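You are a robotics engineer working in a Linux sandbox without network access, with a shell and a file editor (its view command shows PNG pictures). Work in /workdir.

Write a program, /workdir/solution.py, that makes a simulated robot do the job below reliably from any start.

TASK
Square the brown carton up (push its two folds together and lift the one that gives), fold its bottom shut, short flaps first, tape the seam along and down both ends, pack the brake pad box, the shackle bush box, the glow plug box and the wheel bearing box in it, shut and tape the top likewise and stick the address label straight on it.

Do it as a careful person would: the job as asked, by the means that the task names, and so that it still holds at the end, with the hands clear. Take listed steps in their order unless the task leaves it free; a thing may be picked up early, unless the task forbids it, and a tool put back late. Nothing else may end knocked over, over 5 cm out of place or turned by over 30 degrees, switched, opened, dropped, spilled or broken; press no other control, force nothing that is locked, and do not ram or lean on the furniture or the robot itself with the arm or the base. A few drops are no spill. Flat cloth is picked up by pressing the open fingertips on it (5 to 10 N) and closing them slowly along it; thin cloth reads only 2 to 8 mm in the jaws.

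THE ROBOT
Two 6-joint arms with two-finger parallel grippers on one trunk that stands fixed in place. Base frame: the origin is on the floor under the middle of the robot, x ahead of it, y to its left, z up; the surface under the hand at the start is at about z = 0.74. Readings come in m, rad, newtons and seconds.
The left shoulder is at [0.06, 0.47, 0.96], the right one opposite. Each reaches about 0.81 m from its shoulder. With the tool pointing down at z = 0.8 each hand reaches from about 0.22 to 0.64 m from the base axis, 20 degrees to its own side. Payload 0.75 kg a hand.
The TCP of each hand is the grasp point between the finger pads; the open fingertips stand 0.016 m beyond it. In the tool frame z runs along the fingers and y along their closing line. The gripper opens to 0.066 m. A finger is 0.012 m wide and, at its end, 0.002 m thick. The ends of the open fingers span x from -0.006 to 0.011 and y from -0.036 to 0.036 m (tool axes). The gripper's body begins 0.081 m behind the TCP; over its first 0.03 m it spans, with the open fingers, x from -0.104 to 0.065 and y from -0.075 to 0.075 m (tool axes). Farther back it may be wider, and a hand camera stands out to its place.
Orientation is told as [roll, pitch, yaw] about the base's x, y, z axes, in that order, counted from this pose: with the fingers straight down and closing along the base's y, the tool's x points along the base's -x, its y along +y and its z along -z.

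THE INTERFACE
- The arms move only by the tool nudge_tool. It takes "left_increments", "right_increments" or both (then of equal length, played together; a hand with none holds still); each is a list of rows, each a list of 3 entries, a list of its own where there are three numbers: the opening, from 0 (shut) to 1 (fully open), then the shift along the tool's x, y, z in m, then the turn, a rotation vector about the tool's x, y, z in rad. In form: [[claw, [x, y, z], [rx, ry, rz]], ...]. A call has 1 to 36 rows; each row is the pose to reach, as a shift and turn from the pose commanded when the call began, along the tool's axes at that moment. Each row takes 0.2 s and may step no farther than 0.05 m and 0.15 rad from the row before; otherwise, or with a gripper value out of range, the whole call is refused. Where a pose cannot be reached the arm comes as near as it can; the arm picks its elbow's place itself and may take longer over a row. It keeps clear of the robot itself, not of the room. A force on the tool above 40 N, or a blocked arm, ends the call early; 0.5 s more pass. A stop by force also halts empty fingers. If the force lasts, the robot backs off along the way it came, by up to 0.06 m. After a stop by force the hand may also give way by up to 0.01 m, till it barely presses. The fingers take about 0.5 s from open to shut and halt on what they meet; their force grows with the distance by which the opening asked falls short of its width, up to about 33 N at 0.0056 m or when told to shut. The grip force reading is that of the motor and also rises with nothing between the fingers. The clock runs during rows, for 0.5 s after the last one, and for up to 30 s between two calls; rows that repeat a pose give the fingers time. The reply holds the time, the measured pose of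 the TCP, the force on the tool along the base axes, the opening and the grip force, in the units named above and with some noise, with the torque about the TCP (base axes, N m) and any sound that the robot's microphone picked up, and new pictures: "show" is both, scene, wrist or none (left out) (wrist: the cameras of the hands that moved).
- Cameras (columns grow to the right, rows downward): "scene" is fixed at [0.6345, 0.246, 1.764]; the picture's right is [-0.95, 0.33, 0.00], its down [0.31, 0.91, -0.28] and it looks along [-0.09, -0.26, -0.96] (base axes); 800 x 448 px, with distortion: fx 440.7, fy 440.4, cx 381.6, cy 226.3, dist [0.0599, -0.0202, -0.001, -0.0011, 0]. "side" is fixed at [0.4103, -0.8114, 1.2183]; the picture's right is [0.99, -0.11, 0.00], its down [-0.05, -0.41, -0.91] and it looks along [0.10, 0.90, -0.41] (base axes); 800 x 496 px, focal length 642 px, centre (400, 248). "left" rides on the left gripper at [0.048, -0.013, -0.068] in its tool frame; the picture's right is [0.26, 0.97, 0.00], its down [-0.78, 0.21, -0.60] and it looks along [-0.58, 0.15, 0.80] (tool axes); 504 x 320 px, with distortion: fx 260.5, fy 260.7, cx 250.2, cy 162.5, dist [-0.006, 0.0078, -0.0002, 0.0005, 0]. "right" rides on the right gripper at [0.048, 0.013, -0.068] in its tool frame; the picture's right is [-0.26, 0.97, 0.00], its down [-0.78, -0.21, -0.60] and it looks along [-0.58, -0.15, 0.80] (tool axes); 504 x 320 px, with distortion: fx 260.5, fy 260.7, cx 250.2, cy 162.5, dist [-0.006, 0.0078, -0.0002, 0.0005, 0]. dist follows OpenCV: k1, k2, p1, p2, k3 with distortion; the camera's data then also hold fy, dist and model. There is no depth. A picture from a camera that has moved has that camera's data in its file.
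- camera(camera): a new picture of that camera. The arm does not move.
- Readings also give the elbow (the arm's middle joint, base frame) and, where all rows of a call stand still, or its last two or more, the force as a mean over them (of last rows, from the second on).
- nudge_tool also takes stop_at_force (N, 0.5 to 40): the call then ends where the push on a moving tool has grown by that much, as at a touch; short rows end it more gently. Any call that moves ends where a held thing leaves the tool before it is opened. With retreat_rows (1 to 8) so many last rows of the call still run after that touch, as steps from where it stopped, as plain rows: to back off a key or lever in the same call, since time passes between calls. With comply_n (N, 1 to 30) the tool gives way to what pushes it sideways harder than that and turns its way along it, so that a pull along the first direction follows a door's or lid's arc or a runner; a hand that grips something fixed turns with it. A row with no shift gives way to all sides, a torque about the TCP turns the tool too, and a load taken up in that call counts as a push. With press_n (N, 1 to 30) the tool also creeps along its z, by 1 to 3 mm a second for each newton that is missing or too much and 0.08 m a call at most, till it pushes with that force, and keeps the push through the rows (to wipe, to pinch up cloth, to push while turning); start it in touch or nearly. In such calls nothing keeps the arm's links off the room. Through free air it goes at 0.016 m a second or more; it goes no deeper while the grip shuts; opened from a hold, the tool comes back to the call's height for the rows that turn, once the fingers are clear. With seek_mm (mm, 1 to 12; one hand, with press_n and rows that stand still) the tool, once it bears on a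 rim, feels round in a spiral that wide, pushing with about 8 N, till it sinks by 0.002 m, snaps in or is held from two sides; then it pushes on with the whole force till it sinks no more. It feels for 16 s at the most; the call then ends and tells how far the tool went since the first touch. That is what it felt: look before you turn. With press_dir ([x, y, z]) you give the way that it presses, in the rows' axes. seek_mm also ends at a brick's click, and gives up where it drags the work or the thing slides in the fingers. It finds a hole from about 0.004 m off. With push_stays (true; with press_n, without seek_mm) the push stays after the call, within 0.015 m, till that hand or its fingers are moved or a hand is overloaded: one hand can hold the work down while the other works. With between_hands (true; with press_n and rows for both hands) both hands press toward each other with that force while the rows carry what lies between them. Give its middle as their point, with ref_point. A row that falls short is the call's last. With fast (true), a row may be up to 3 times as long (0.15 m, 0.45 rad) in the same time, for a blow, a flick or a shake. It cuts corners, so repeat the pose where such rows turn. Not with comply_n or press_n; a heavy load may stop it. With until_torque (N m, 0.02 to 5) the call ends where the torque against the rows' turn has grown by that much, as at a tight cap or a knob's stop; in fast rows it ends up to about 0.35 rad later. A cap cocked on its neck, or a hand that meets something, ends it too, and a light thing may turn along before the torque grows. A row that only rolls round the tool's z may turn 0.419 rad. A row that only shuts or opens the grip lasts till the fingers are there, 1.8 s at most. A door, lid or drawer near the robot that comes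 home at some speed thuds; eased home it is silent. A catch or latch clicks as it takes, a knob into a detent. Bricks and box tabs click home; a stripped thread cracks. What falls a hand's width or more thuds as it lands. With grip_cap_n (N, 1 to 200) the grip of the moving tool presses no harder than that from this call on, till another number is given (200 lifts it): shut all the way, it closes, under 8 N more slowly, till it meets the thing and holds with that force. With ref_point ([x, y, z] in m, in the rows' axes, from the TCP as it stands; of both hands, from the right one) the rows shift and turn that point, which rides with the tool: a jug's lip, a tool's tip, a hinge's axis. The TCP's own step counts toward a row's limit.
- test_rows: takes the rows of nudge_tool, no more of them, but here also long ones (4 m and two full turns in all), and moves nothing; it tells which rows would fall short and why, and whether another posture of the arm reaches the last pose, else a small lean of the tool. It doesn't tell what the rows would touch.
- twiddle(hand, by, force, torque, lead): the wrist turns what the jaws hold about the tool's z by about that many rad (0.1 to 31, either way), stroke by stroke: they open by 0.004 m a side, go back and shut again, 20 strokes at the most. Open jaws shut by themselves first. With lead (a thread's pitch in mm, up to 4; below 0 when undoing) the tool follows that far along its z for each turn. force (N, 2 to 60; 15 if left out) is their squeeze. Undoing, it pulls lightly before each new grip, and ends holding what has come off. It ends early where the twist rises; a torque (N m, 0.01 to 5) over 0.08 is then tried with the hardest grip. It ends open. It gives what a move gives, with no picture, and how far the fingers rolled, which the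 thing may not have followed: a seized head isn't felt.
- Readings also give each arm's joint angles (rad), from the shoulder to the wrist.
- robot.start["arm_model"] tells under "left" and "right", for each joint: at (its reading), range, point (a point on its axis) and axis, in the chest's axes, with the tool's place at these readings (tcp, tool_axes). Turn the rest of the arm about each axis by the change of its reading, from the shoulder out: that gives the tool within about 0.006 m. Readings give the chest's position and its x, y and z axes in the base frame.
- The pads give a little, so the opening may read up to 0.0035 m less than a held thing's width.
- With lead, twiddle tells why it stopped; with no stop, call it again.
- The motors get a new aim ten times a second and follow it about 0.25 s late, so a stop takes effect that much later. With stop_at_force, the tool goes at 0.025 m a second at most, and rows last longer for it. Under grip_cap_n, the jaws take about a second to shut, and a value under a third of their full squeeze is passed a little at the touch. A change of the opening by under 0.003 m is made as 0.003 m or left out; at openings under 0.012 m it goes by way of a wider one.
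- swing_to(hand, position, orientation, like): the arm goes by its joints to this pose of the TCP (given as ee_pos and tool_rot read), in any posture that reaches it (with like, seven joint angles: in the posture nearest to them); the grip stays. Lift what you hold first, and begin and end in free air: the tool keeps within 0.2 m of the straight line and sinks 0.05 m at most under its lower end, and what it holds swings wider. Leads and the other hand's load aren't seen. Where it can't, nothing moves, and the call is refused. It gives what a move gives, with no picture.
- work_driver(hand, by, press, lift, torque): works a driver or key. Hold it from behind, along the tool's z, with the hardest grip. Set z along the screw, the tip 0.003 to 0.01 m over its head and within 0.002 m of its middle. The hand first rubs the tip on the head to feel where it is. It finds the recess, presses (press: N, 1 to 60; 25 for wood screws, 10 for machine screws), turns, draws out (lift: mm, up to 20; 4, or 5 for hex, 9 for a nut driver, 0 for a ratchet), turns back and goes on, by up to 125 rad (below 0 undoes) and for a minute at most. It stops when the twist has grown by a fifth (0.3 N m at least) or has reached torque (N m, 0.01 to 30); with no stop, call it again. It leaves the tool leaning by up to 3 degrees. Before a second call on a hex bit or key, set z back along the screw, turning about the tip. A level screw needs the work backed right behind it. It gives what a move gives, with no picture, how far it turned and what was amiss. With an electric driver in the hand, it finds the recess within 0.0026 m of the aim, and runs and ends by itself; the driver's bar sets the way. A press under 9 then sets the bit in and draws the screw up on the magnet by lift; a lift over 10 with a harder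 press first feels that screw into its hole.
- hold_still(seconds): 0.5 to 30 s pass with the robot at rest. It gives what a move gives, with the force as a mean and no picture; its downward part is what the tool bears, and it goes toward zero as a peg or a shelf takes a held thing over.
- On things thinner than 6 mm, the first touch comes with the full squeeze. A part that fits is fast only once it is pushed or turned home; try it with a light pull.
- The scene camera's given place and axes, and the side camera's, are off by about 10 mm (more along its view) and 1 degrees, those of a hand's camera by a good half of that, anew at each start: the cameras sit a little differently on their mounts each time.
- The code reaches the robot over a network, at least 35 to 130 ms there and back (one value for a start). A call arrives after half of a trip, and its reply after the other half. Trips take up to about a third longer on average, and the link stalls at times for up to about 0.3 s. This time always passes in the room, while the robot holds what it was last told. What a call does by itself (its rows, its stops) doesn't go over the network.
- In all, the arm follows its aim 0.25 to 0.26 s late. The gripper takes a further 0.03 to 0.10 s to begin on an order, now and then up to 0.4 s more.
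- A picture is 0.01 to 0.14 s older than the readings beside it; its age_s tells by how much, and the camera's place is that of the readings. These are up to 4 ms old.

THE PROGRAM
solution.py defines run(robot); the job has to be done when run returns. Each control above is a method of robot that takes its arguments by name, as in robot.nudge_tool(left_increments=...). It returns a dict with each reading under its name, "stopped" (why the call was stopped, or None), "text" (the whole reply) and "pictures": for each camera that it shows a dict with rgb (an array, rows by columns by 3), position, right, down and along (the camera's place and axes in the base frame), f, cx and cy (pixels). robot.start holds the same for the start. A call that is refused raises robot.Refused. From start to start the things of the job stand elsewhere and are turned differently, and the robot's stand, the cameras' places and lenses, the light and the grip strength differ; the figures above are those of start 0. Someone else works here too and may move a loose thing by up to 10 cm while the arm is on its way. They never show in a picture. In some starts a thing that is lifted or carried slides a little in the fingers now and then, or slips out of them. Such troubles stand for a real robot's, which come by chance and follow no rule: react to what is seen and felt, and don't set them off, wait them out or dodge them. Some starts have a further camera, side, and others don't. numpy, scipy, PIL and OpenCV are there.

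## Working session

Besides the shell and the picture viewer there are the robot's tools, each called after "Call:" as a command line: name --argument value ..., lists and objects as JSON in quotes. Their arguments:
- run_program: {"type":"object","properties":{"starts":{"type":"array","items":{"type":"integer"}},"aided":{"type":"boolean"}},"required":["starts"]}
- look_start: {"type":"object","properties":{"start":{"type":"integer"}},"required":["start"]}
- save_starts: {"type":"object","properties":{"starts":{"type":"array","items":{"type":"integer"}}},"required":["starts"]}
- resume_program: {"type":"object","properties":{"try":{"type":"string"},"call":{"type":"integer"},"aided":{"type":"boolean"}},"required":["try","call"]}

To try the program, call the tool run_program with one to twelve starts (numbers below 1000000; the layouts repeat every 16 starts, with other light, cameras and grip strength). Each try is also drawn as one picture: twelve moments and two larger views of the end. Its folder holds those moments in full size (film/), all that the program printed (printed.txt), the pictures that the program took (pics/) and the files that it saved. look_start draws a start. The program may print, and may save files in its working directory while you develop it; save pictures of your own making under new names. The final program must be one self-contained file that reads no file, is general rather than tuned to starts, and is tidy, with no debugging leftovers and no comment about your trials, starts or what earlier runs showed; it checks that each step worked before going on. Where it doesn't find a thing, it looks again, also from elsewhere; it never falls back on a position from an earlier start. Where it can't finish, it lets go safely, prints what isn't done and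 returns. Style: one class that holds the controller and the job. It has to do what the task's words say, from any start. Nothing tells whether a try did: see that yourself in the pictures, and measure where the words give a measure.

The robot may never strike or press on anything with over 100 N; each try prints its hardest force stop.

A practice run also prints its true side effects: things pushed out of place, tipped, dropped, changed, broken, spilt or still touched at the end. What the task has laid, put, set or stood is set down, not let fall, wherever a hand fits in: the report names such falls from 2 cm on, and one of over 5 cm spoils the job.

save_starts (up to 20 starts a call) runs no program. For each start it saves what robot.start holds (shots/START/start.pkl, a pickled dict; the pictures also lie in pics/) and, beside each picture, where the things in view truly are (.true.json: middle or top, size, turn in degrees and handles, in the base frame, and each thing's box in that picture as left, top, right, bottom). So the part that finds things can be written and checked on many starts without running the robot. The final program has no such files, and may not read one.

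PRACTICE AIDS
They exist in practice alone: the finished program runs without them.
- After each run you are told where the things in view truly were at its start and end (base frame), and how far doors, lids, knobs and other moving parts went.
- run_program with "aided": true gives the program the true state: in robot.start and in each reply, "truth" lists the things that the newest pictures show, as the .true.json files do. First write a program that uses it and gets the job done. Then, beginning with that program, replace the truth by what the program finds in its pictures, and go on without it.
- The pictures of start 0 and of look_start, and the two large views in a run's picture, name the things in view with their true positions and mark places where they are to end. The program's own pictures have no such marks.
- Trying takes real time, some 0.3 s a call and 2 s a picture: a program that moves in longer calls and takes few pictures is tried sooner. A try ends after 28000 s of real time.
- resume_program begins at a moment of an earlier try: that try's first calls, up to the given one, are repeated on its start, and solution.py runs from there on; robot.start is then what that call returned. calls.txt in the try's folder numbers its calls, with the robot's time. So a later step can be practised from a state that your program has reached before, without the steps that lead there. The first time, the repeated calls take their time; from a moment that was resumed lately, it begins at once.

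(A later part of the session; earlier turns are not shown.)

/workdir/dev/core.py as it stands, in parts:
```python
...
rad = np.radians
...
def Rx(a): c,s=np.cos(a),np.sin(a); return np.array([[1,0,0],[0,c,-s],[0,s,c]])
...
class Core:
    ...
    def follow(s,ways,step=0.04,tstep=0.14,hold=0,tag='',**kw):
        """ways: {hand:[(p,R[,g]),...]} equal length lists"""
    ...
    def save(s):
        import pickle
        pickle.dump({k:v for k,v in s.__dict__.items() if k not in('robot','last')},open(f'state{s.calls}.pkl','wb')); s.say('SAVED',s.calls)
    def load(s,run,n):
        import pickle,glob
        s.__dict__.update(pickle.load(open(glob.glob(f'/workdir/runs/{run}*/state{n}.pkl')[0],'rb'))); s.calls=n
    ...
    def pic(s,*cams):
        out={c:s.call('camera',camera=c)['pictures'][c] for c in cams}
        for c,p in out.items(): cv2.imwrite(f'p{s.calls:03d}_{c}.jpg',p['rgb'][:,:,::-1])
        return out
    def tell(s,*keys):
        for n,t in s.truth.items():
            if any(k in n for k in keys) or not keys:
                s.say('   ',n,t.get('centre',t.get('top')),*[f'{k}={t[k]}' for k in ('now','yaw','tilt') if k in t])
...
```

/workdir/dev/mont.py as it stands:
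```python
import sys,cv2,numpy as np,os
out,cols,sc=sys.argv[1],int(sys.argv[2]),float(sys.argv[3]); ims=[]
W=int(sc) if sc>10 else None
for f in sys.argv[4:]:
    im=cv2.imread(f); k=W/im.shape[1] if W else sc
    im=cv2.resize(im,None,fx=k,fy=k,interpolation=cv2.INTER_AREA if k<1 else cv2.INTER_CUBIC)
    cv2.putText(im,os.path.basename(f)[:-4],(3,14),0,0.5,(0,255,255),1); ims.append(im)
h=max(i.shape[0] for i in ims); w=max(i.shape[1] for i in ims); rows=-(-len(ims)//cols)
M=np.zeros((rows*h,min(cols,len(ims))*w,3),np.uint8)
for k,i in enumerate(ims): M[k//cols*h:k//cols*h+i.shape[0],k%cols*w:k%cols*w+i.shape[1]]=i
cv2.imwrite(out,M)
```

Call:
resume_program --try "020_start0" --call 10 --aided true

```text
start 0: the program ran to its end; ended at 44 s after 18 calls; force stops 0; side effects: tape gun is still touched; carton left is still touched; picture: runs/021_start0/film.png
truly, at the start (base frame, m): brown carton middle [0.443, -0.035, 0.742], turned -93.0 degrees; brake pad box middle [0.378, 0.154, 0.759], turned -174.0 degrees; brown carton inside top [0.398, -0.033, 0.818], turned -93.0 degrees; shackle bush box middle [0.668, 0.313, 0.76], turned -154.0 degrees; glow plug box middle [0.472, 0.165, 0.752], turned -85.0 degrees; wheel bearing box middle [0.551, 0.189, 0.751], turned 22.0 degrees; address label middle [0.443, 0.309, 0.815], turned -83.0 degrees; label feeder middle [0.469, 0.312, 0.777], turned -83.0 degrees; brown carton back bottom flap middle [0.346, -0.18, 0.751], turned to 0.0 degrees (shut 90.0, open 0.0); brown carton front bottom flap middle [0.354, -0.03, 0.742], turned to 0.0 degrees (shut 90.0, open 0.0); brown carton left bottom flap middle [0.36, 0.004, 0.748], turned to 0.0 degrees (shut 90.0, open 0.0); brown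 carton right bottom flap middle [0.349, -0.215, 0.744], turned to -0.0 degrees (shut 90.0, open 0.0); brown carton back wall middle [0.435, -0.185, 0.751], turned to 178.0 degrees (shut 90.0, open 0.0); brown carton left wall middle [0.445, 0.0, 0.748], turned to 2.0 degrees (shut 90.0, open 0.0); brown carton right wall middle [0.433, -0.22, 0.744], turned to 2.0 degrees (shut 90.0, open 0.0); brown carton back top flap middle [0.524, -0.189, 0.751], turned to 0.0 degrees (shut 90.0, open 0.0)
truly, at the end (base frame, m): brake pad box middle [0.378, 0.154, 0.759], turned -174.0 degrees; brown carton inside top [0.405, -0.043, 0.818], turned -93.0 degrees; shackle bush box middle [0.668, 0.313, 0.76], turned -154.0 degrees; glow plug box middle [0.472, 0.165, 0.752], turned -85.0 degrees; wheel bearing box middle [0.551, 0.189, 0.751], turned 22.0 degrees; address label middle [0.443, 0.309, 0.815], turned -83.0 degrees; brown carton left wall middle [0.452, -0.01, 0.748], turned to 2.0 degrees (shut 90.0, open 0.0); red tape gun middle [0.433, -0.206, 0.921], turned -77.0 degrees; brown carton front bottom flap middle [0.361, -0.04, 0.742], turned to 0.2 degrees (shut 90.0, open 0.0); brown carton left bottom flap middle [0.367, -0.005, 0.748], turned to 0.0 degrees (shut 90.0, open 0.0); brown carton front top flap middle [0.538, -0.05, 0.742], turned to 0.0 degrees (shut 90.0, open 0.0); brown carton left top flap middle [0.536, -0.015, 0.748], turned to 0.0 degrees (shut 90.0, open 0.0); brown carton back wall middle [0.441, -0.195, 0.751], turned to 178.0 degrees (shut 90.0, open 0.0); brown carton back bottom flap middle [0.353, -0.19, 0.751], turned to 0.0 degrees (shut 90.0, open 0.0); brown carton back top flap middle [0.53, -0.2, 0.751], turned to 0.4 degrees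 (shut 90.0, open 0.0); brown carton right wall middle [0.44, -0.23, 0.744], turned to 2.0 degrees (shut 90.0, open 0.0)
truly, parts that move: brown carton back bottom flap turns from 90 (shut) to 0 (open) degrees: 0 at the start, 0 to 0 on the way, 0 at the end; brown carton front bottom flap turns from 90 (shut) to 0 (open) degrees: 0 at the start, 0 to 0.2 on the way, 0.2 at the end; brown carton left bottom flap turns from 90 (shut) to 0 (open) degrees: 0 at the start, 0 to 0 on the way, 0 at the end; brown carton right bottom flap turns from 90 (shut) to 0 (open) degrees: -0 at the start, -0 to -0 on the way, -0 at the end; brown carton back wall turns from 90 (shut) to 0 (open) degrees: 178 at the start, 178 to 178 on the way, 178 at the end; brown carton left wall turns from 90 (shut) to 0 (open) degrees: 2 at the start, 2 to 2 on the way, 2 at the end; brown carton right wall turns from 90 (shut) to 0 (open) degrees: 2 at the start, 2 to 2 on the way, 2 at the end; brown carton back top flap turns from 90 (shut) to 0 (open) degrees: 0 at the start, 0 to 0.6 on the way, 0.4 at the end
```

```bash
cd /workdir; D=$(ls -d runs/* | tail -1); cat $D/log.txt | cut -c1-200; rm v/m.png; python3 dev/mont.py v/m.png 4 420 $D/p0*.jpg
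```

```text
11 t22  r:[0.451, -0.402, 0.971] e[-5, 2, -17] F[0, 0, -8] o0.0195
    red tape gun [0.504, -0.383, 0.954] yaw=0.0 tilt=33
13 t27  r:[0.432, -0.187, 0.99] e[-1, 0, -12] F[6, 1, -5] o0.0195 l:[0.423, -0.015, 0.849] e[3, 5, -1] F[-4, 4, 2] o0.0659
    red tape gun [0.466, -0.203, 0.946] yaw=-9.0 tilt=84
16 t29  r:[0.469, -0.188, 0.957] e[-4, -1, -1] F[-6, -1, 2] o0.0195 l:[0.444, -0.042, 0.774] e[4, -2, 17] F[-7, 9, 14] o0.0659
SAVED 16
17 t31  r:[0.474, -0.185, 0.951] e[2, 2, 13] F[0, 1, 8] o0.0195
    red tape gun [0.51, -0.199, 0.911] yaw=-9.0 tilt=83
20 t34  r:[0.42, -0.187, 0.948] e[8, 0, 10] F[5, 0, 5] o0.0199
    red tape gun [0.456, -0.203, 0.91] yaw=-12.0 tilt=80
23 t38  r:[0.339, -0.186, 0.948] e[6, 1, 10] F[5, 1, 4] o0.0199
    red tape gun [0.374, -0.203, 0.91] yaw=-12.0 tilt=80
SAVED 25
26 t44  r:[0.418, -0.187, 0.978] e[-5, 0, -4] F[-5, -1, -4] o0.0195
    red tape gun [0.433, -0.206, 0.921] yaw=-77.0 tilt=81
SAVED 28
```

View /workdir/v/m.png

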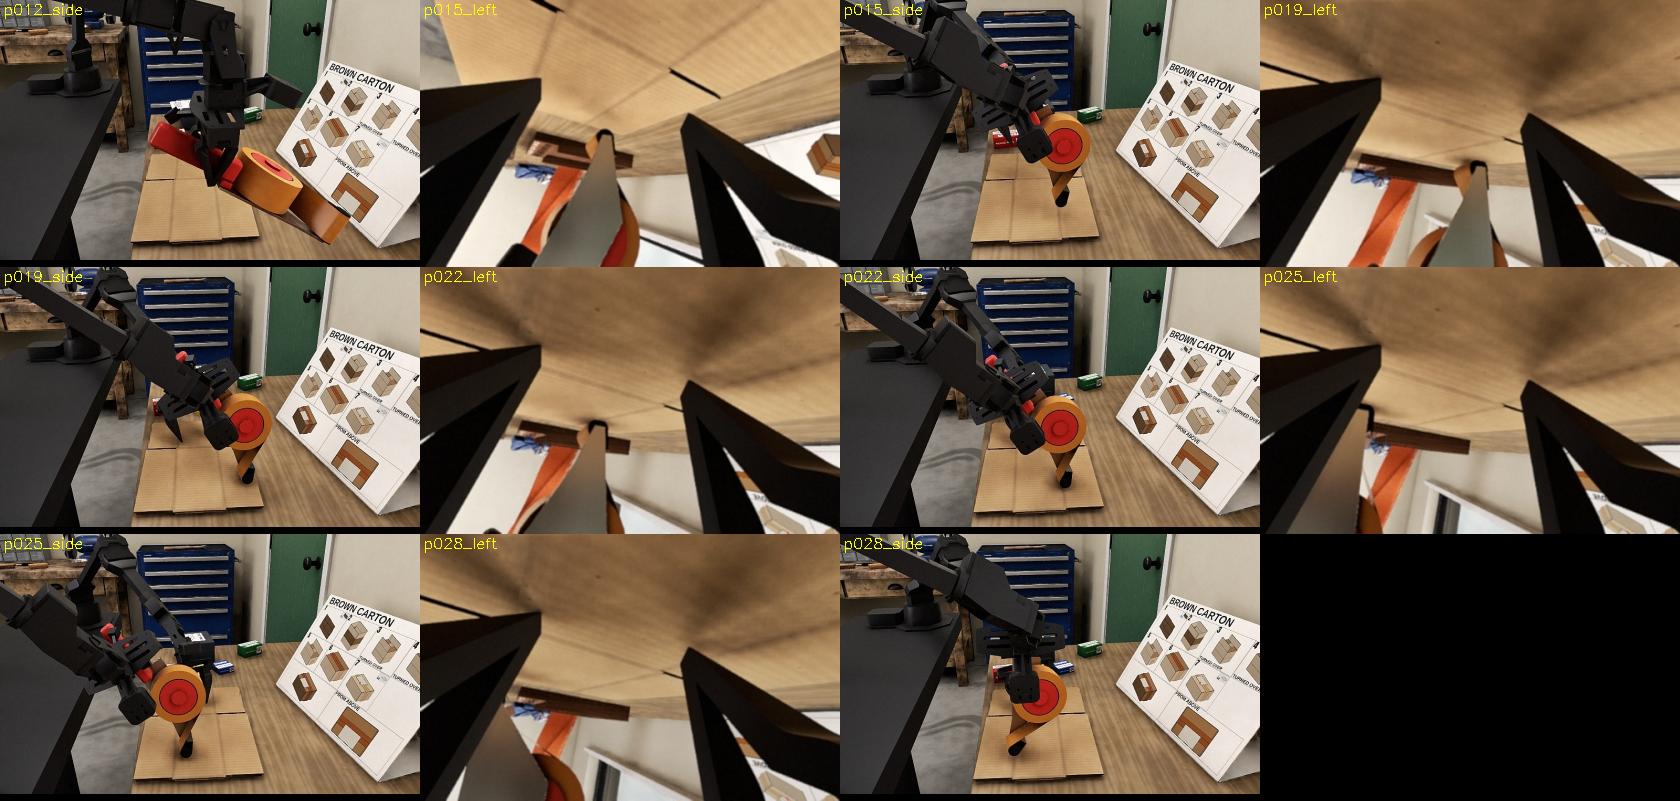

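```bash
cd /workdir; cat > dev/crop.py <<'E'
import sys,cv2,numpy as np
# crop.py size file:x:y:halfwidth ...
S=int(sys.argv[1]); ims=[]
for a in sys.argv[2:]:
    f,x,y,r=a.split(':'); x,y,r=int(x),int(y),int(r); im=cv2.imread(f)
    c=cv2.getRectSubPix(im,(2*r,2*r),(x,y)); c=cv2.resize(c,(S,S),interpolation=cv2.INTER_CUBIC); ims.append((255*(c/255.)**0.7).astype(np.uint8))
n=max(1,1600//S); ims+= [ims[0]*0]*(-len(ims)%n if len(ims)>n else 0)
cv2.imwrite('/workdir/v/m.png',np.vstack([np.hstack(ims[i:i+n]) for i in range(0,len(ims),n)]))
E
D=runs/021_start0; python3 dev/crop.py 400 $D/p012_side.jpg:610:410:80 $D/p015_left.jpg:220:190:60 $D/p019_left.jpg:260:215:60 $D/p022_left.jpg:210:205:60 $D/p015_side.jpg:425:365:50 $D/p022_side.jpg:430:395:50 $D/p025_side.jpg:355:400:50 $D/p028_side.jpg:340:395:50
```

```text
(no output)
```

View /workdir/v/m.png

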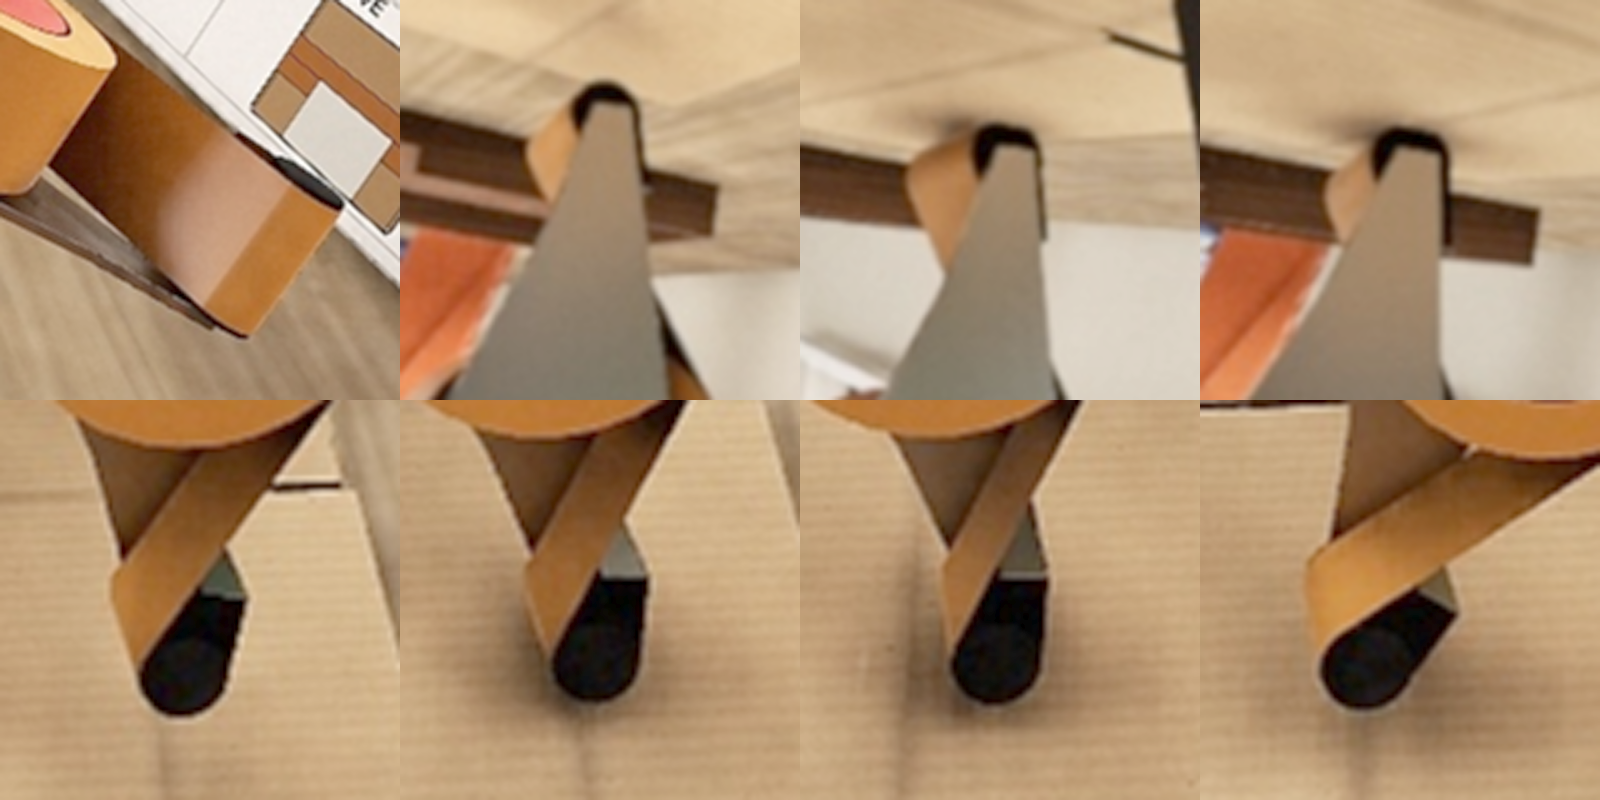

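```bash
cd /workdir; cat > solution.py <<'E'
import sys; sys.path.insert(0,'/workdir/dev')
from core import *
def run(robot):
    b=Core(robot); b.load('021',28)
    def look(*c): b.pic(*c); b.tell('gun','tape')
    G=b.G; ro=b.ro; b.e=rad(9)
    def P(p,lean,t=-X):
        l=rad(lean); a=-Z*np.cos(l)-t*np.sin(l); bl=-t*np.cos(l)+Z*np.sin(l)
        R=Rx(b.e)@np.column_stack([a,bl,np.cross(a,bl)])@G.T
        return (np.array(p)-R@ro,R)
    for lean,y in ((30,-0.2),(60,-0.2),(0,-0.2)):
        b.follow({'right':[P([0.53,y,0.79],lean)]},hold=1,step=0.02); look('side')
        b.e+=rad(90-b.truth['red tape gun']['tilt'])*(1 if b.truth['red tape gun']['yaw']<3 else -1)
        b.follow({'right':[P([0.53,y,0.748],lean)]},hold=2,step=0.005)
        b.follow({'right':[P([0.45,y,0.748],lean)]},hold=2,step=0.005); look('side','left')
        b.follow({'right':[P([0.44,y,0.79],lean)]},hold=2,step=0.005); look('side'); b.save()
E
```

```text
(no output)
```

Call:
resume_program --try "021_start0" --call 28 --aided true

```text
start 0: the program ran to its end; ended at 81 s after 24 calls; force stops 0; side effects: tape gun is still touched; carton left is still touched; picture: runs/022_start0/film.png
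truly, at the start (base frame, m): brown carton middle [0.443, -0.035, 0.742], turned -93.0 degrees; brake pad box middle [0.378, 0.154, 0.759], turned -174.0 degrees; brown carton inside top [0.398, -0.033, 0.818], turned -93.0 degrees; shackle bush box middle [0.668, 0.313, 0.76], turned -154.0 degrees; glow plug box middle [0.472, 0.165, 0.752], turned -85.0 degrees; wheel bearing box middle [0.551, 0.189, 0.751], turned 22.0 degrees; address label middle [0.443, 0.309, 0.815], turned -83.0 degrees; label feeder middle [0.469, 0.312, 0.777], turned -83.0 degrees; brown carton back bottom flap middle [0.346, -0.18, 0.751], turned to 0.0 degrees (shut 90.0, open 0.0); brown carton front bottom flap middle [0.354, -0.03, 0.742], turned to 0.0 degrees (shut 90.0, open 0.0); brown carton left bottom flap middle [0.36, 0.004, 0.748], turned to 0.0 degrees (shut 90.0, open 0.0); brown carton right bottom flap middle [0.349, -0.215, 0.744], turned to -0.0 degrees (shut 90.0, open 0.0); brown carton back wall middle [0.435, -0.185, 0.751], turned to 178.0 degrees (shut 90.0, open 0.0); brown carton left wall middle [0.445, 0.0, 0.748], turned to 2.0 degrees (shut 90.0, open 0.0); brown carton right wall middle [0.433, -0.22, 0.744], turned to 2.0 degrees (shut 90.0, open 0.0); brown carton back top flap middle [0.524, -0.189, 0.751], turned to 0.0 degrees (shut 90.0, open 0.0)
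truly, at the end (base frame, m): brown carton middle [0.451, -0.046, 0.742], turned -93.0 degrees; brake pad box middle [0.378, 0.154, 0.759], turned -174.0 degrees; brown carton inside top [0.406, -0.044, 0.818], turned -93.0 degrees; shackle bush box middle [0.668, 0.313, 0.76], turned -154.0 degrees; glow plug box middle [0.472, 0.165, 0.752], turned -85.0 degrees; wheel bearing box middle [0.551, 0.189, 0.751], turned 22.0 degrees; address label middle [0.443, 0.309, 0.815], turned -83.0 degrees; brown carton left wall middle [0.453, -0.011, 0.748], turned to 2.0 degrees (shut 90.0, open 0.0); red tape gun middle [0.482, -0.227, 0.908], turned -135.0 degrees; brown carton front bottom flap middle [0.362, -0.041, 0.742], turned to 0.2 degrees (shut 90.0, open 0.0); brown carton left bottom flap middle [0.368, -0.006, 0.748], turned to 0.0 degrees (shut 90.0, open 0.0); brown carton front top flap middle [0.539, -0.051, 0.742], turned to 0.1 degrees (shut 90.0, open 0.0); brown carton left top flap middle [0.538, -0.016, 0.748], turned to 0.0 degrees (shut 90.0, open 0.0); brown carton back wall middle [0.442, -0.196, 0.751], turned to 178.0 degrees (shut 90.0, open 0.0); brown carton back bottom flap middle [0.353, -0.191, 0.751], turned to 0.0 degrees (shut 90.0, open 0.0); brown carton back top flap middle [0.531, -0.201, 0.751], turned to 0.4 degrees (shut 90.0, open 0.0)
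truly, parts that move: brown carton back bottom flap turns from 90 (shut) to 0 (open) degrees: 0 at the start, 0 to 0 on the way, 0 at the end; brown carton front bottom flap turns from 90 (shut) to 0 (open) degrees: 0 at the start, 0 to 0.2 on the way, 0.2 at the end; brown carton left bottom flap turns from 90 (shut) to 0 (open) degrees: 0 at the start, 0 to 0 on the way, 0 at the end; brown carton right bottom flap turns from 90 (shut) to 0 (open) degrees: -0 at the start, -0 to -0 on the way, 0 at the end; brown carton back wall turns from 90 (shut) to 0 (open) degrees: 178 at the start, 178 to 178 on the way, 178 at the end; brown carton left wall turns from 90 (shut) to 0 (open) degrees: 2 at the start, 2 to 2 on the way, 2 at the end; brown carton right wall turns from 90 (shut) to 0 (open) degrees: 2 at the start, 2 to 2 on the way, 2 at the end; brown carton back top flap turns from 90 (shut) to 0 (open) degrees: 0 at the start, 0 to 0.6 on the way, 0.4 at the end
```

```bash
cd /workdir; D=$(ls -d runs/* | tail -1); cat $D/log.txt | cut -c1-200; rm v/m.png; python3 dev/mont.py v/m.png 4 420 $D/p0*.jpg
```

```text
29 t45  r:[0.462, -0.215, 0.972] e[0, 1, -1] F[1, 0, -2] o0.0195
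    red tape gun [0.495, -0.225, 0.927] yaw=2.0 tilt=89
31 t48  r:[0.466, -0.214, 0.95] e[4, 5, 20] F[-1, 0, 11] o0.0195
32 t52  r:[0.391, -0.217, 0.945] e[9, 2, 15] F[4, 1, 7] o0.0207
    red tape gun [0.427, -0.225, 0.907] yaw=3.0 tilt=90
35 t55  r:[0.373, -0.22, 0.965] e[1, -1, -7] F[5, 1, -8] o0.0195
    red tape gun [0.405, -0.23, 0.921] yaw=2.0 tilt=90
SAVED 36
37 t57  r:[0.382, -0.211, 0.913] e[2, -2, -2] F[3, 0, 0] o0.0195
    red tape gun [0.422, -0.219, 0.89] yaw=1.0 tilt=93
39 t60  r:[0.383, -0.199, 0.884] e[2, 3, 10] F[-2, -2, 6] o0.0199
40 t64  r:[0.308, -0.198, 0.881] e[8, 4, 8] F[4, 0, 3] o0.0203
    red tape gun [0.349, -0.207, 0.87] yaw=0.0 tilt=90
43 t67  r:[0.292, -0.202, 0.91] e[2, 0, -6] F[3, 1, -11] o0.0191
    red tape gun [0.333, -0.211, 0.89] yaw=1.0 tilt=90
SAVED 44
45 t71  r:[0.56, -0.21, 0.975] e[-3, 0, -7] F[-8, -1, -4] o0.0195
    red tape gun [0.573, -0.221, 0.914] yaw=174.0 tilt=90
47 t74  r:[0.567, -0.207, 0.965] e[4, 4, 25] F[3, 0, 14] o0.0195
48 t78  r:[0.493, -0.21, 0.965] e[10, 1, 25] F[6, 0, 15] o0.0195
    red tape gun [0.504, -0.221, 0.904] yaw=-166.0 tilt=90
51 t81  r:[0.474, -0.212, 0.969] e[1, -2, -13] F[6, 1, -7] o0.0195
    red tape gun [0.482, -0.227, 0.908] yaw=-135.0 tilt=87
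SAVED 52
```

View /workdir/v/m.png

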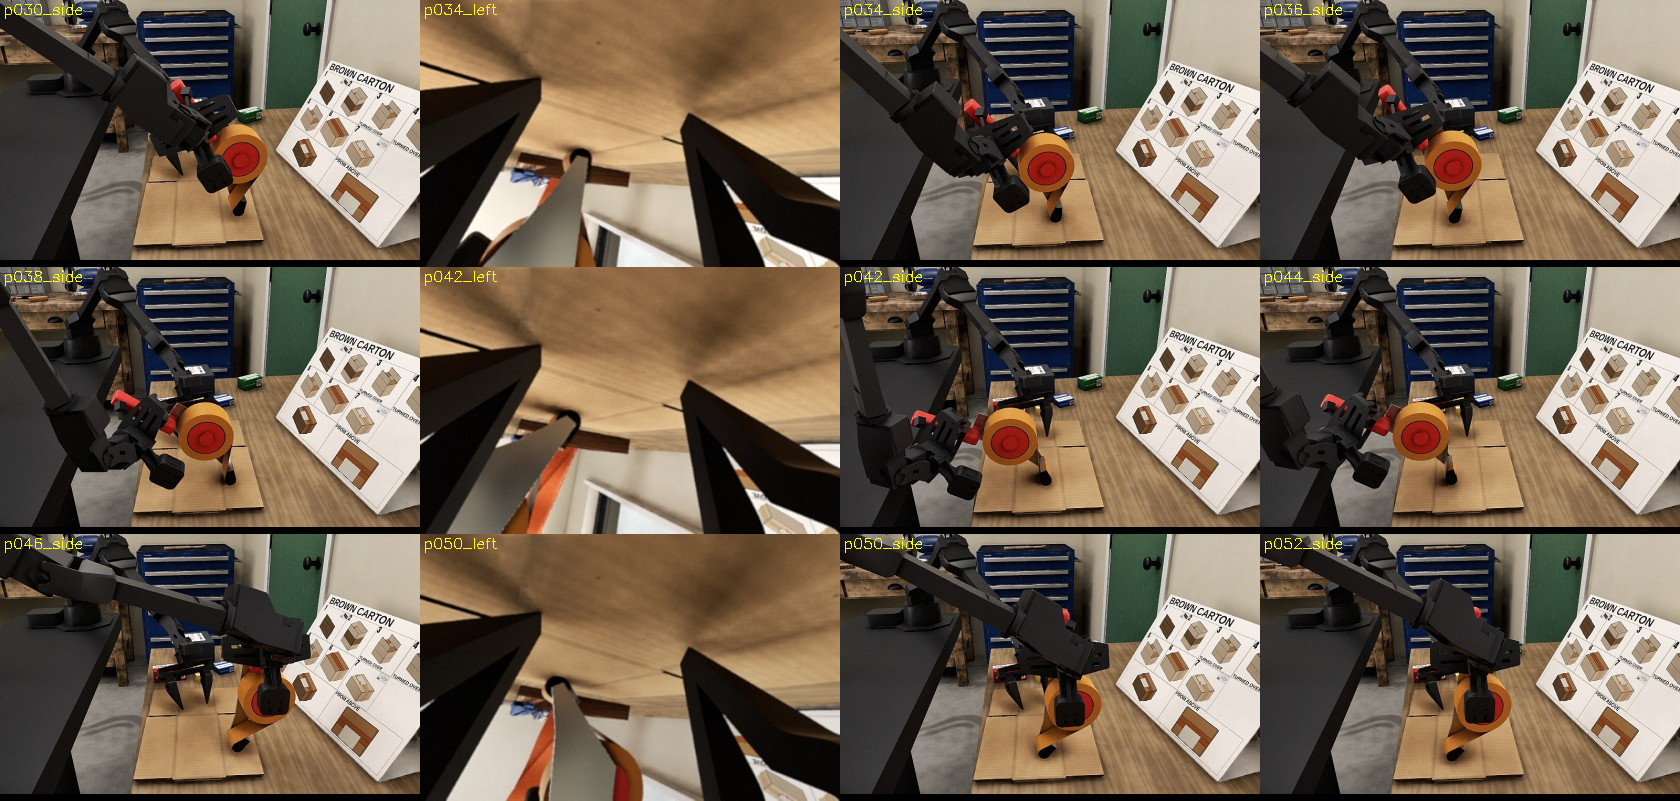

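```bash
cd /workdir; ls; ls runs; cat dev/core.py; cat solution.py
```

```text
dev
pics
runs
shots
solution.py
start0
v
002_start0
003_start0
004_start0
005_start0
006_start0
007_start0
008_start0
009_start0
010_start0
011_start0
012_start12
012_start14
013_start0
014_start12
015_start12
016_start12
017_start12
018_start12
019_start0
020_start0
021_start0
022_start0
import numpy as np, cv2
from scipy.spatial.transform import Rotation as Rot

HANDS = ("left", "right")
DOWN = np.diag([-1.0, 1.0, -1.0])
LINK_TO_TOOL = np.array([[0.0, 0, 1], [0, 1, 0], [-1, 0, 0]])
X, Y, Z = np.eye(3)
rad = np.radians
def unit(v):
    v = np.asarray(v, float)
    return v / np.linalg.norm(v)
def turn(axis, angle):
    return Rot.from_rotvec(unit(axis) * angle).as_matrix()
def rotvec(R):
    return Rot.from_matrix(R).as_rotvec()
def tool_axes(z, y):
    z = unit(z); y = unit(np.asarray(y, float) - z * np.dot(y, z))
    return np.column_stack([np.cross(y, z), y, z])
def rpy2R(r): return Rot.from_euler('xyz', r).as_matrix() @ DOWN
def R2rpy(R): return Rot.from_matrix(R @ DOWN).as_euler('xyz')
def Rx(a): c,s=np.cos(a),np.sin(a); return np.array([[1,0,0],[0,c,-s],[0,s,c]])
def Ry(a): c,s=np.cos(a),np.sin(a); return np.array([[c,0,s],[0,1,0],[-s,0,c]])
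def Rz(a): c,s=np.cos(a),np.sin(a); return np.array([[c,-s,0],[s,c,0],[0,0,1]])
SH={'left':np.array([0.06,0.47,0.96]),'right':np.array([0.06,-0.47,0.96])}
LO=np.array([-3.054,-1.815,0.035,-3.054,-1.8326,-3.054]); HI=np.array([3.054,1.2217,3.1067,3.054,2.199,3.054])
def sgn(h): return np.array([-1,1,1,-1,1,-1.]) if h=='left' else np.ones(6)
def q6(q7): return np.delete(np.array(q7,float),2)
def fk(h,q,full=False):
    a=q*sgn(h); R=Rz(a[0])@Ry(a[1]); e=SH[h]+R@[0.06,0,0.3]; R=R@Ry(a[2]-np.pi/2); w=e+R@[0.3,0,0]
    R=R@Rx(a[3])@Ry(a[4])@Rx(a[5])@LINK_TO_TOOL
    return (w+0.1997*R[:,2],R,e,w) if full else (w+0.1997*R[:,2],R)
def ik_all(h,p,R):
    w=p-0.1997*R[:,2]-SH[h]; a0=np.arctan2(w[1],w[0]); r=np.hypot(w[0],w[1]); d=np.hypot(r,w[2]); L1=np.hypot(0.06,0.3); L2=0.3
    if d>L1+L2-1e-4: return []
    A=np.arccos((L1*L1+d*d-L2*L2)/(2*L1*d)); B=np.arccos((L1*L1+L2*L2-d*d)/(2*L1*L2))
    lean=np.arctan2(r,w[2])-A; a1=lean-np.arctan2(0.06,0.3); a2=np.pi-B+np.arctan2(0.06,0.3)
    M=(Rz(a0)@Ry(a1+a2-np.pi/2)).T@R@LINK_TO_TOOL.T
    out=[]
    for s in (1,-1):
        a4=s*np.arccos(np.clip(M[0,0],-1,1)); a3=np.arctan2(s*M[1,0],-s*M[2,0]); a5=np.arctan2(s*M[0,1],s*M[0,2])
        out.append(np.array([a0,a1,a2,a3,a4,a5])*sgn(h))
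    return out
def margin(q): return min((q-LO).min(),(HI-q).min())
def ik(h,p,R,near=None):
    S=[q for q in ik_all(h,np.array(p,float),R) if margin(q)>0]
    if not S: return None
    near=np.array([0,0,0,0,1,0]) if near is None else near
    return min(S,key=lambda q:np.abs(q-near)[3:].sum())

class Core:
    def __init__(s,robot):
        s.robot=robot; s.last=robot.start; s.calls=0
        s.cmd={h:s.pose(h) for h in HANDS}; s.grip={h:1.0 for h in HANDS}; s.truth={t['name'].replace('brown carton ',''):t for t in robot.start.get('truth',[])}; s.known=dict(s.truth)
    def pose(s,h): return np.array(s.last[h+'_ee_pos']),rpy2R(s.last[h+'_tool_rot'])
    def joints(s,h): return q6(s.last[h+'_joint angles'])
    def force(s,h): return np.array(s.last[h+'_ft_force'])
    def call(s,name,**kw):
        r=getattr(s.robot,name)(**kw); s.calls+=1
        if 'clock' in r: s.last=r
        if 'truth' in r and r.get('pictures'):
            s.truth={t['name'].replace('brown carton ',''):t for t in r['truth']}; s.known.update(s.truth)
        return r
    def notes(s): return [l for l in s.last['text'].split('\n') if not l.startswith(('left_','right_','chest','clock','left joints','right joints','stops so'))]
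    def follow(s,ways,step=0.04,tstep=0.14,hold=0,tag='',**kw):
        """ways: {hand:[(p,R[,g]),...]} equal length lists"""
        hs=list(ways); cur={h:s.cmd[h] for h in hs}; g={h:s.grip[h] for h in hs}; rows={h:[] for h in hs}
        for k in range(len(ways[hs[0]])):
            n=1; seg={}
            for h in hs:
                w=ways[h][k]; p=cur[h][0] if w[0] is None else np.array(w[0],float); R=cur[h][1] if w[1] is None else w[1]
                if len(w)>2 and w[2] is not None: g[h]=w[2]
                rv=rotvec(R@cur[h][1].T); seg[h]=(p,R,rv)
                n=max(n,int(np.ceil(np.linalg.norm(p-cur[h][0])/step-1e-6)),int(np.ceil(np.linalg.norm(rv)/tstep-1e-6)))
            for h in hs:
                p,R,rv=seg[h]
                for i in range(1,n+1): rows[h].append((cur[h][0]+(p-cur[h][0])*i/n,Rot.from_rotvec(rv*i/n).as_matrix()@cur[h][1],g[h]))
                cur[h]=(p,R)
        for h in hs: rows[h]+=[rows[h][-1]]*hold
        N=len(rows[hs[0]]); i=0
        while i<N:
            j=min(N,i+36)
            for h in hs:
                for k in range(i,j):
                    if np.linalg.norm(rotvec(s.cmd[h][1].T@rows[h][k][1]))>2.9: j=k; break
            args=dict(kw)
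            if j<N: args.pop('show',None)
            for h in hs:
                p0,Ra=s.cmd[h]
                args[h+'_increments']=[[float(gg),[float(x) for x in Ra.T@(p-p0)],[float(x) for x in rotvec(Ra.T@R)]] for p,R,gg in rows[h][i:j]]
            r=s.call('nudge_tool',**args)
            bad=r['stopped'] or 'out of reach' in r['text']
            for h in hs:
                pm,Rm=s.pose(h)
                if bad and 'measured one' in r['text']: s.cmd[h]=(pm,Rm)
                elif bad:
                    P=[s.cmd[h]]+[x[:2] for x in rows[h][i:j]]; best=None
                    for a,b in zip(P[:-1],P[1:]):
                        d=b[0]-a[0]; t=np.clip(np.dot(pm-a[0],d)/max(d@d,1e-12),0,1); c=a[0]+t*d
                        e=np.linalg.norm(c-pm)+0.1*np.linalg.norm(rotvec(Rm@b[1].T))
                        if best is None or e<best[0]: best=(e,c,Rot.from_rotvec(rotvec(b[1]@a[1].T)*t).as_matrix()@a[1])
                    s.cmd[h]=best[1:]
                else: s.cmd[h]=rows[h][j-1][:2]
                s.grip[h]=rows[h][j-1][2]
                if 'press_n' in kw and not bad:
                    d=s.cmd[h][1]@np.array(kw.get('press_dir',Z),float); s.cmd[h]=(s.cmd[h][0]+d*(np.dot(pm-s.cmd[h][0],d)+kw['press_n']/1500),s.cmd[h][1])
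            i=j
            if bad: break
        s.report(hs,tag)
        return s.last
    def report(s,hs,tag=''):
        o=f'{s.calls} t{s.last["clock"]:.0f} {tag}'
        for h in hs:
            pm,Rm=s.pose(h); o+=f' {h[0]}:{np.round(pm,3).tolist()} e{np.round((pm-s.cmd[h][0])*1000).astype(int).tolist()} F{np.round(s.force(h)).astype(int).tolist()} o{s.last[h+"_opening"]:.4f}'
        n=s.notes()
        s.say(o,*[x[:110] for x in n])
        import pickle
        with open('log.pkl','ab') as f: pickle.dump((s.calls,tag,dict(s.cmd),{k:v for k,v in s.last.items() if k not in('pictures','text')}),f)
    def say(s,*a):
        with open('log.txt','a') as f: print(*a,file=f)
    def save(s):
        import pickle
        pickle.dump({k:v for k,v in s.__dict__.items() if k not in('robot','last')},open(f'state{s.calls}.pkl','wb')); s.say('SAVED',s.calls)
    def load(s,run,n):
        import pickle,glob
        s.__dict__.update(pickle.load(open(glob.glob(f'/workdir/runs/{run}*/state{n}.pkl')[0],'rb'))); s.calls=n
    def go(s,h,p=None,R=None,g=None,**kw): return s.follow({h:[(p,R,g)]},**kw)
    def by(s,h,d,**kw): return s.go(h,s.cmd[h][0]+d,**kw)
    def swing(s,h,p,R,like=None):
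        kw={}
        if like is None: like=ik(h,p,R)
        if like is not None: kw['like']=[float(x) for x in np.insert(like,2,0)]
        s.call('swing_to',hand=h,position=[float(x) for x in p],orientation=[float(x) for x in R2rpy(R)],**kw)
        s.cmd[h]=(np.array(p,float),R); s.report([h],'swing q'+str(np.round(s.joints(h),2).tolist()))
    def settle(s,h,p,R=None,n=2,tol=0.0012):
        for _ in range(n):
            pm,Rm=s.pose(h)
            if np.linalg.norm(pm-p)<tol: break
            s.go(h,s.cmd[h][0]+(p-pm),None if R is None else R@Rm.T@s.cmd[h][1])
    def pic(s,*cams):
        out={c:s.call('camera',camera=c)['pictures'][c] for c in cams}
        for c,p in out.items(): cv2.imwrite(f'p{s.calls:03d}_{c}.jpg',p['rgb'][:,:,::-1])
        return out
    def tell(s,*keys):
        for n,t in s.truth.items():
            if any(k in n for k in keys) or not keys:
                s.say('   ',n,t.get('centre',t.get('top')),*[f'{k}={t[k]}' for k in ('now','yaw','tilt') if k in t])
    def theta(s):
        for n in ('left wall','right wall'):
            if n in s.truth: return s.truth[n]['now']
        if 'back wall' in s.truth: return 180-s.truth['back wall']['now']
        return -1
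    def flat(s):
        t=s.known['brown carton']; a=rad(t['yaw']); u=-np.array([np.cos(a),np.sin(a),0]); c=np.array(t['centre']); c[2]=0.74
        return c+0.11*u,u,np.cross(u,Z)
    def angles(s):
        s.say('    ',' '.join(''.join(w[0] for w in n.split())+'=%.0f'%t['now'] for n,t in sorted(s.truth.items(),key=lambda x:x[0].split()[1:]+[x[0]]) if 'now' in t),*[(t['centre'],t['yaw'],t['tilt']) for n,t in s.truth.items() if n=='brown carton'])

def jac(h,q):
    p,R=fk(h,q); J=np.zeros((6,6))
    for i in range(6):
        d=np.zeros(6); d[i]=1e-5; p2,R2=fk(h,q+d); J[:3,i]=(p2-p)/1e-5; J[3:,i]=rotvec(R2@R.T)/1e-5
    return J
def readlog(run):
    import pickle,glob
    out=[]
    with open(glob.glob(f'/workdir/runs/{run}*/log.pkl')[0],'rb') as f:
        while True:
            try: out.append(pickle.load(f))
            except EOFError: return out
KJ=np.array([75.,250,220,50,110,15])
def lean(h,p,R,F,near=None):
    """command that makes the tool at (p,R) push with F"""
    q=ik(h,p,R,near)
    if q is None: return p,R
    J=jac(h,q); d=J@((J[:3].T@F)/KJ)
    return p+d[:3],Rot.from_rotvec(d[3:]).as_matrix()@R
def fromlog(b,run,n):
    e=[x for x in readlog(run) if x[0]<=n][-1]; b.cmd=e[2]; b.calls=n
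    for h in HANDS: b.grip[h]=0.0 if b.last[h+'_gripper_force']>8 else min(1,b.last[h+'_opening']/0.0659)
import sys; sys.path.insert(0,'/workdir/dev')
from core import *
def run(robot):
    b=Core(robot); b.load('021',28)
    def look(*c): b.pic(*c); b.tell('gun','tape')
    G=b.G; ro=b.ro; b.e=rad(9)
    def P(p,lean,t=-X):
        l=rad(lean); a=-Z*np.cos(l)-t*np.sin(l); bl=-t*np.cos(l)+Z*np.sin(l)
        R=Rx(b.e)@np.column_stack([a,bl,np.cross(a,bl)])@G.T
        return (np.array(p)-R@ro,R)
    for lean,y in ((30,-0.2),(60,-0.2),(0,-0.2)):
        b.follow({'right':[P([0.53,y,0.79],lean)]},hold=1,step=0.02); look('side')
        b.e+=rad(90-b.truth['red tape gun']['tilt'])*(1 if b.truth['red tape gun']['yaw']<3 else -1)
        b.follow({'right':[P([0.53,y,0.748],lean)]},hold=2,step=0.005)
        b.follow({'right':[P([0.45,y,0.748],lean)]},hold=2,step=0.005); look('side','left')
        b.follow({'right':[P([0.44,y,0.79],lean)]},hold=2,step=0.005); look('side'); b.save()
```

```bash
cd /workdir; ls start0 start0/pics; ls runs/022_start0 runs/022_start0/film; cat runs/022_start0/printed.txt | tail -30; cat runs/022_start0/log.txt | tail -40
```

```text
start0:
pics

start0/pics:
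000_left.json
000_left.png
000_right.json
000_right.png
000_scene.json
000_scene.png
000_side.json
000_side.png
runs/022_start0:
calls.txt
film
film.png
log.pkl
log.txt
p030_side.jpg
p034_left.jpg
p034_side.jpg
p036_side.jpg
p038_side.jpg
p042_left.jpg
p042_side.jpg
p044_side.jpg
p046_side.jpg
p050_left.jpg
p050_side.jpg
p052_side.jpg
pics
printed.txt
solution.py
state36.pkl
state44.pkl
state52.pkl

runs/022_start0/film:
00_19s.png
01_27s.png
02_34s.png
03_34s.png
04_44s.png
05_52s.png
06_60s.png
07_67s.png
08_74s.png
09_74s.png
10_81s.png
11_81s.png
29 t45  r:[0.462, -0.215, 0.972] e[0, 1, -1] F[1, 0, -2] o0.0195
    red tape gun [0.495, -0.225, 0.927] yaw=2.0 tilt=89
31 t48  r:[0.466, -0.214, 0.95] e[4, 5, 20] F[-1, 0, 11] o0.0195
32 t52  r:[0.391, -0.217, 0.945] e[9, 2, 15] F[4, 1, 7] o0.0207
    red tape gun [0.427, -0.225, 0.907] yaw=3.0 tilt=90
35 t55  r:[0.373, -0.22, 0.965] e[1, -1, -7] F[5, 1, -8] o0.0195
    red tape gun [0.405, -0.23, 0.921] yaw=2.0 tilt=90
SAVED 36
37 t57  r:[0.382, -0.211, 0.913] e[2, -2, -2] F[3, 0, 0] o0.0195
    red tape gun [0.422, -0.219, 0.89] yaw=1.0 tilt=93
39 t60  r:[0.383, -0.199, 0.884] e[2, 3, 10] F[-2, -2, 6] o0.0199
40 t64  r:[0.308, -0.198, 0.881] e[8, 4, 8] F[4, 0, 3] o0.0203
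    red tape gun [0.349, -0.207, 0.87] yaw=0.0 tilt=90
43 t67  r:[0.292, -0.202, 0.91] e[2, 0, -6] F[3, 1, -11] o0.0191
    red tape gun [0.333, -0.211, 0.89] yaw=1.0 tilt=90
SAVED 44
45 t71  r:[0.56, -0.21, 0.975] e[-3, 0, -7] F[-8, -1, -4] o0.0195
    red tape gun [0.573, -0.221, 0.914] yaw=174.0 tilt=90
47 t74  r:[0.567, -0.207, 0.965] e[4, 4, 25] F[3, 0, 14] o0.0195
48 t78  r:[0.493, -0.21, 0.965] e[10, 1, 25] F[6, 0, 15] o0.0195
    red tape gun [0.504, -0.221, 0.904] yaw=-166.0 tilt=90
51 t81  r:[0.474, -0.212, 0.969] e[1, -2, -13] F[6, 1, -7] o0.0195
    red tape gun [0.482, -0.227, 0.908] yaw=-135.0 tilt=87
SAVED 52
```

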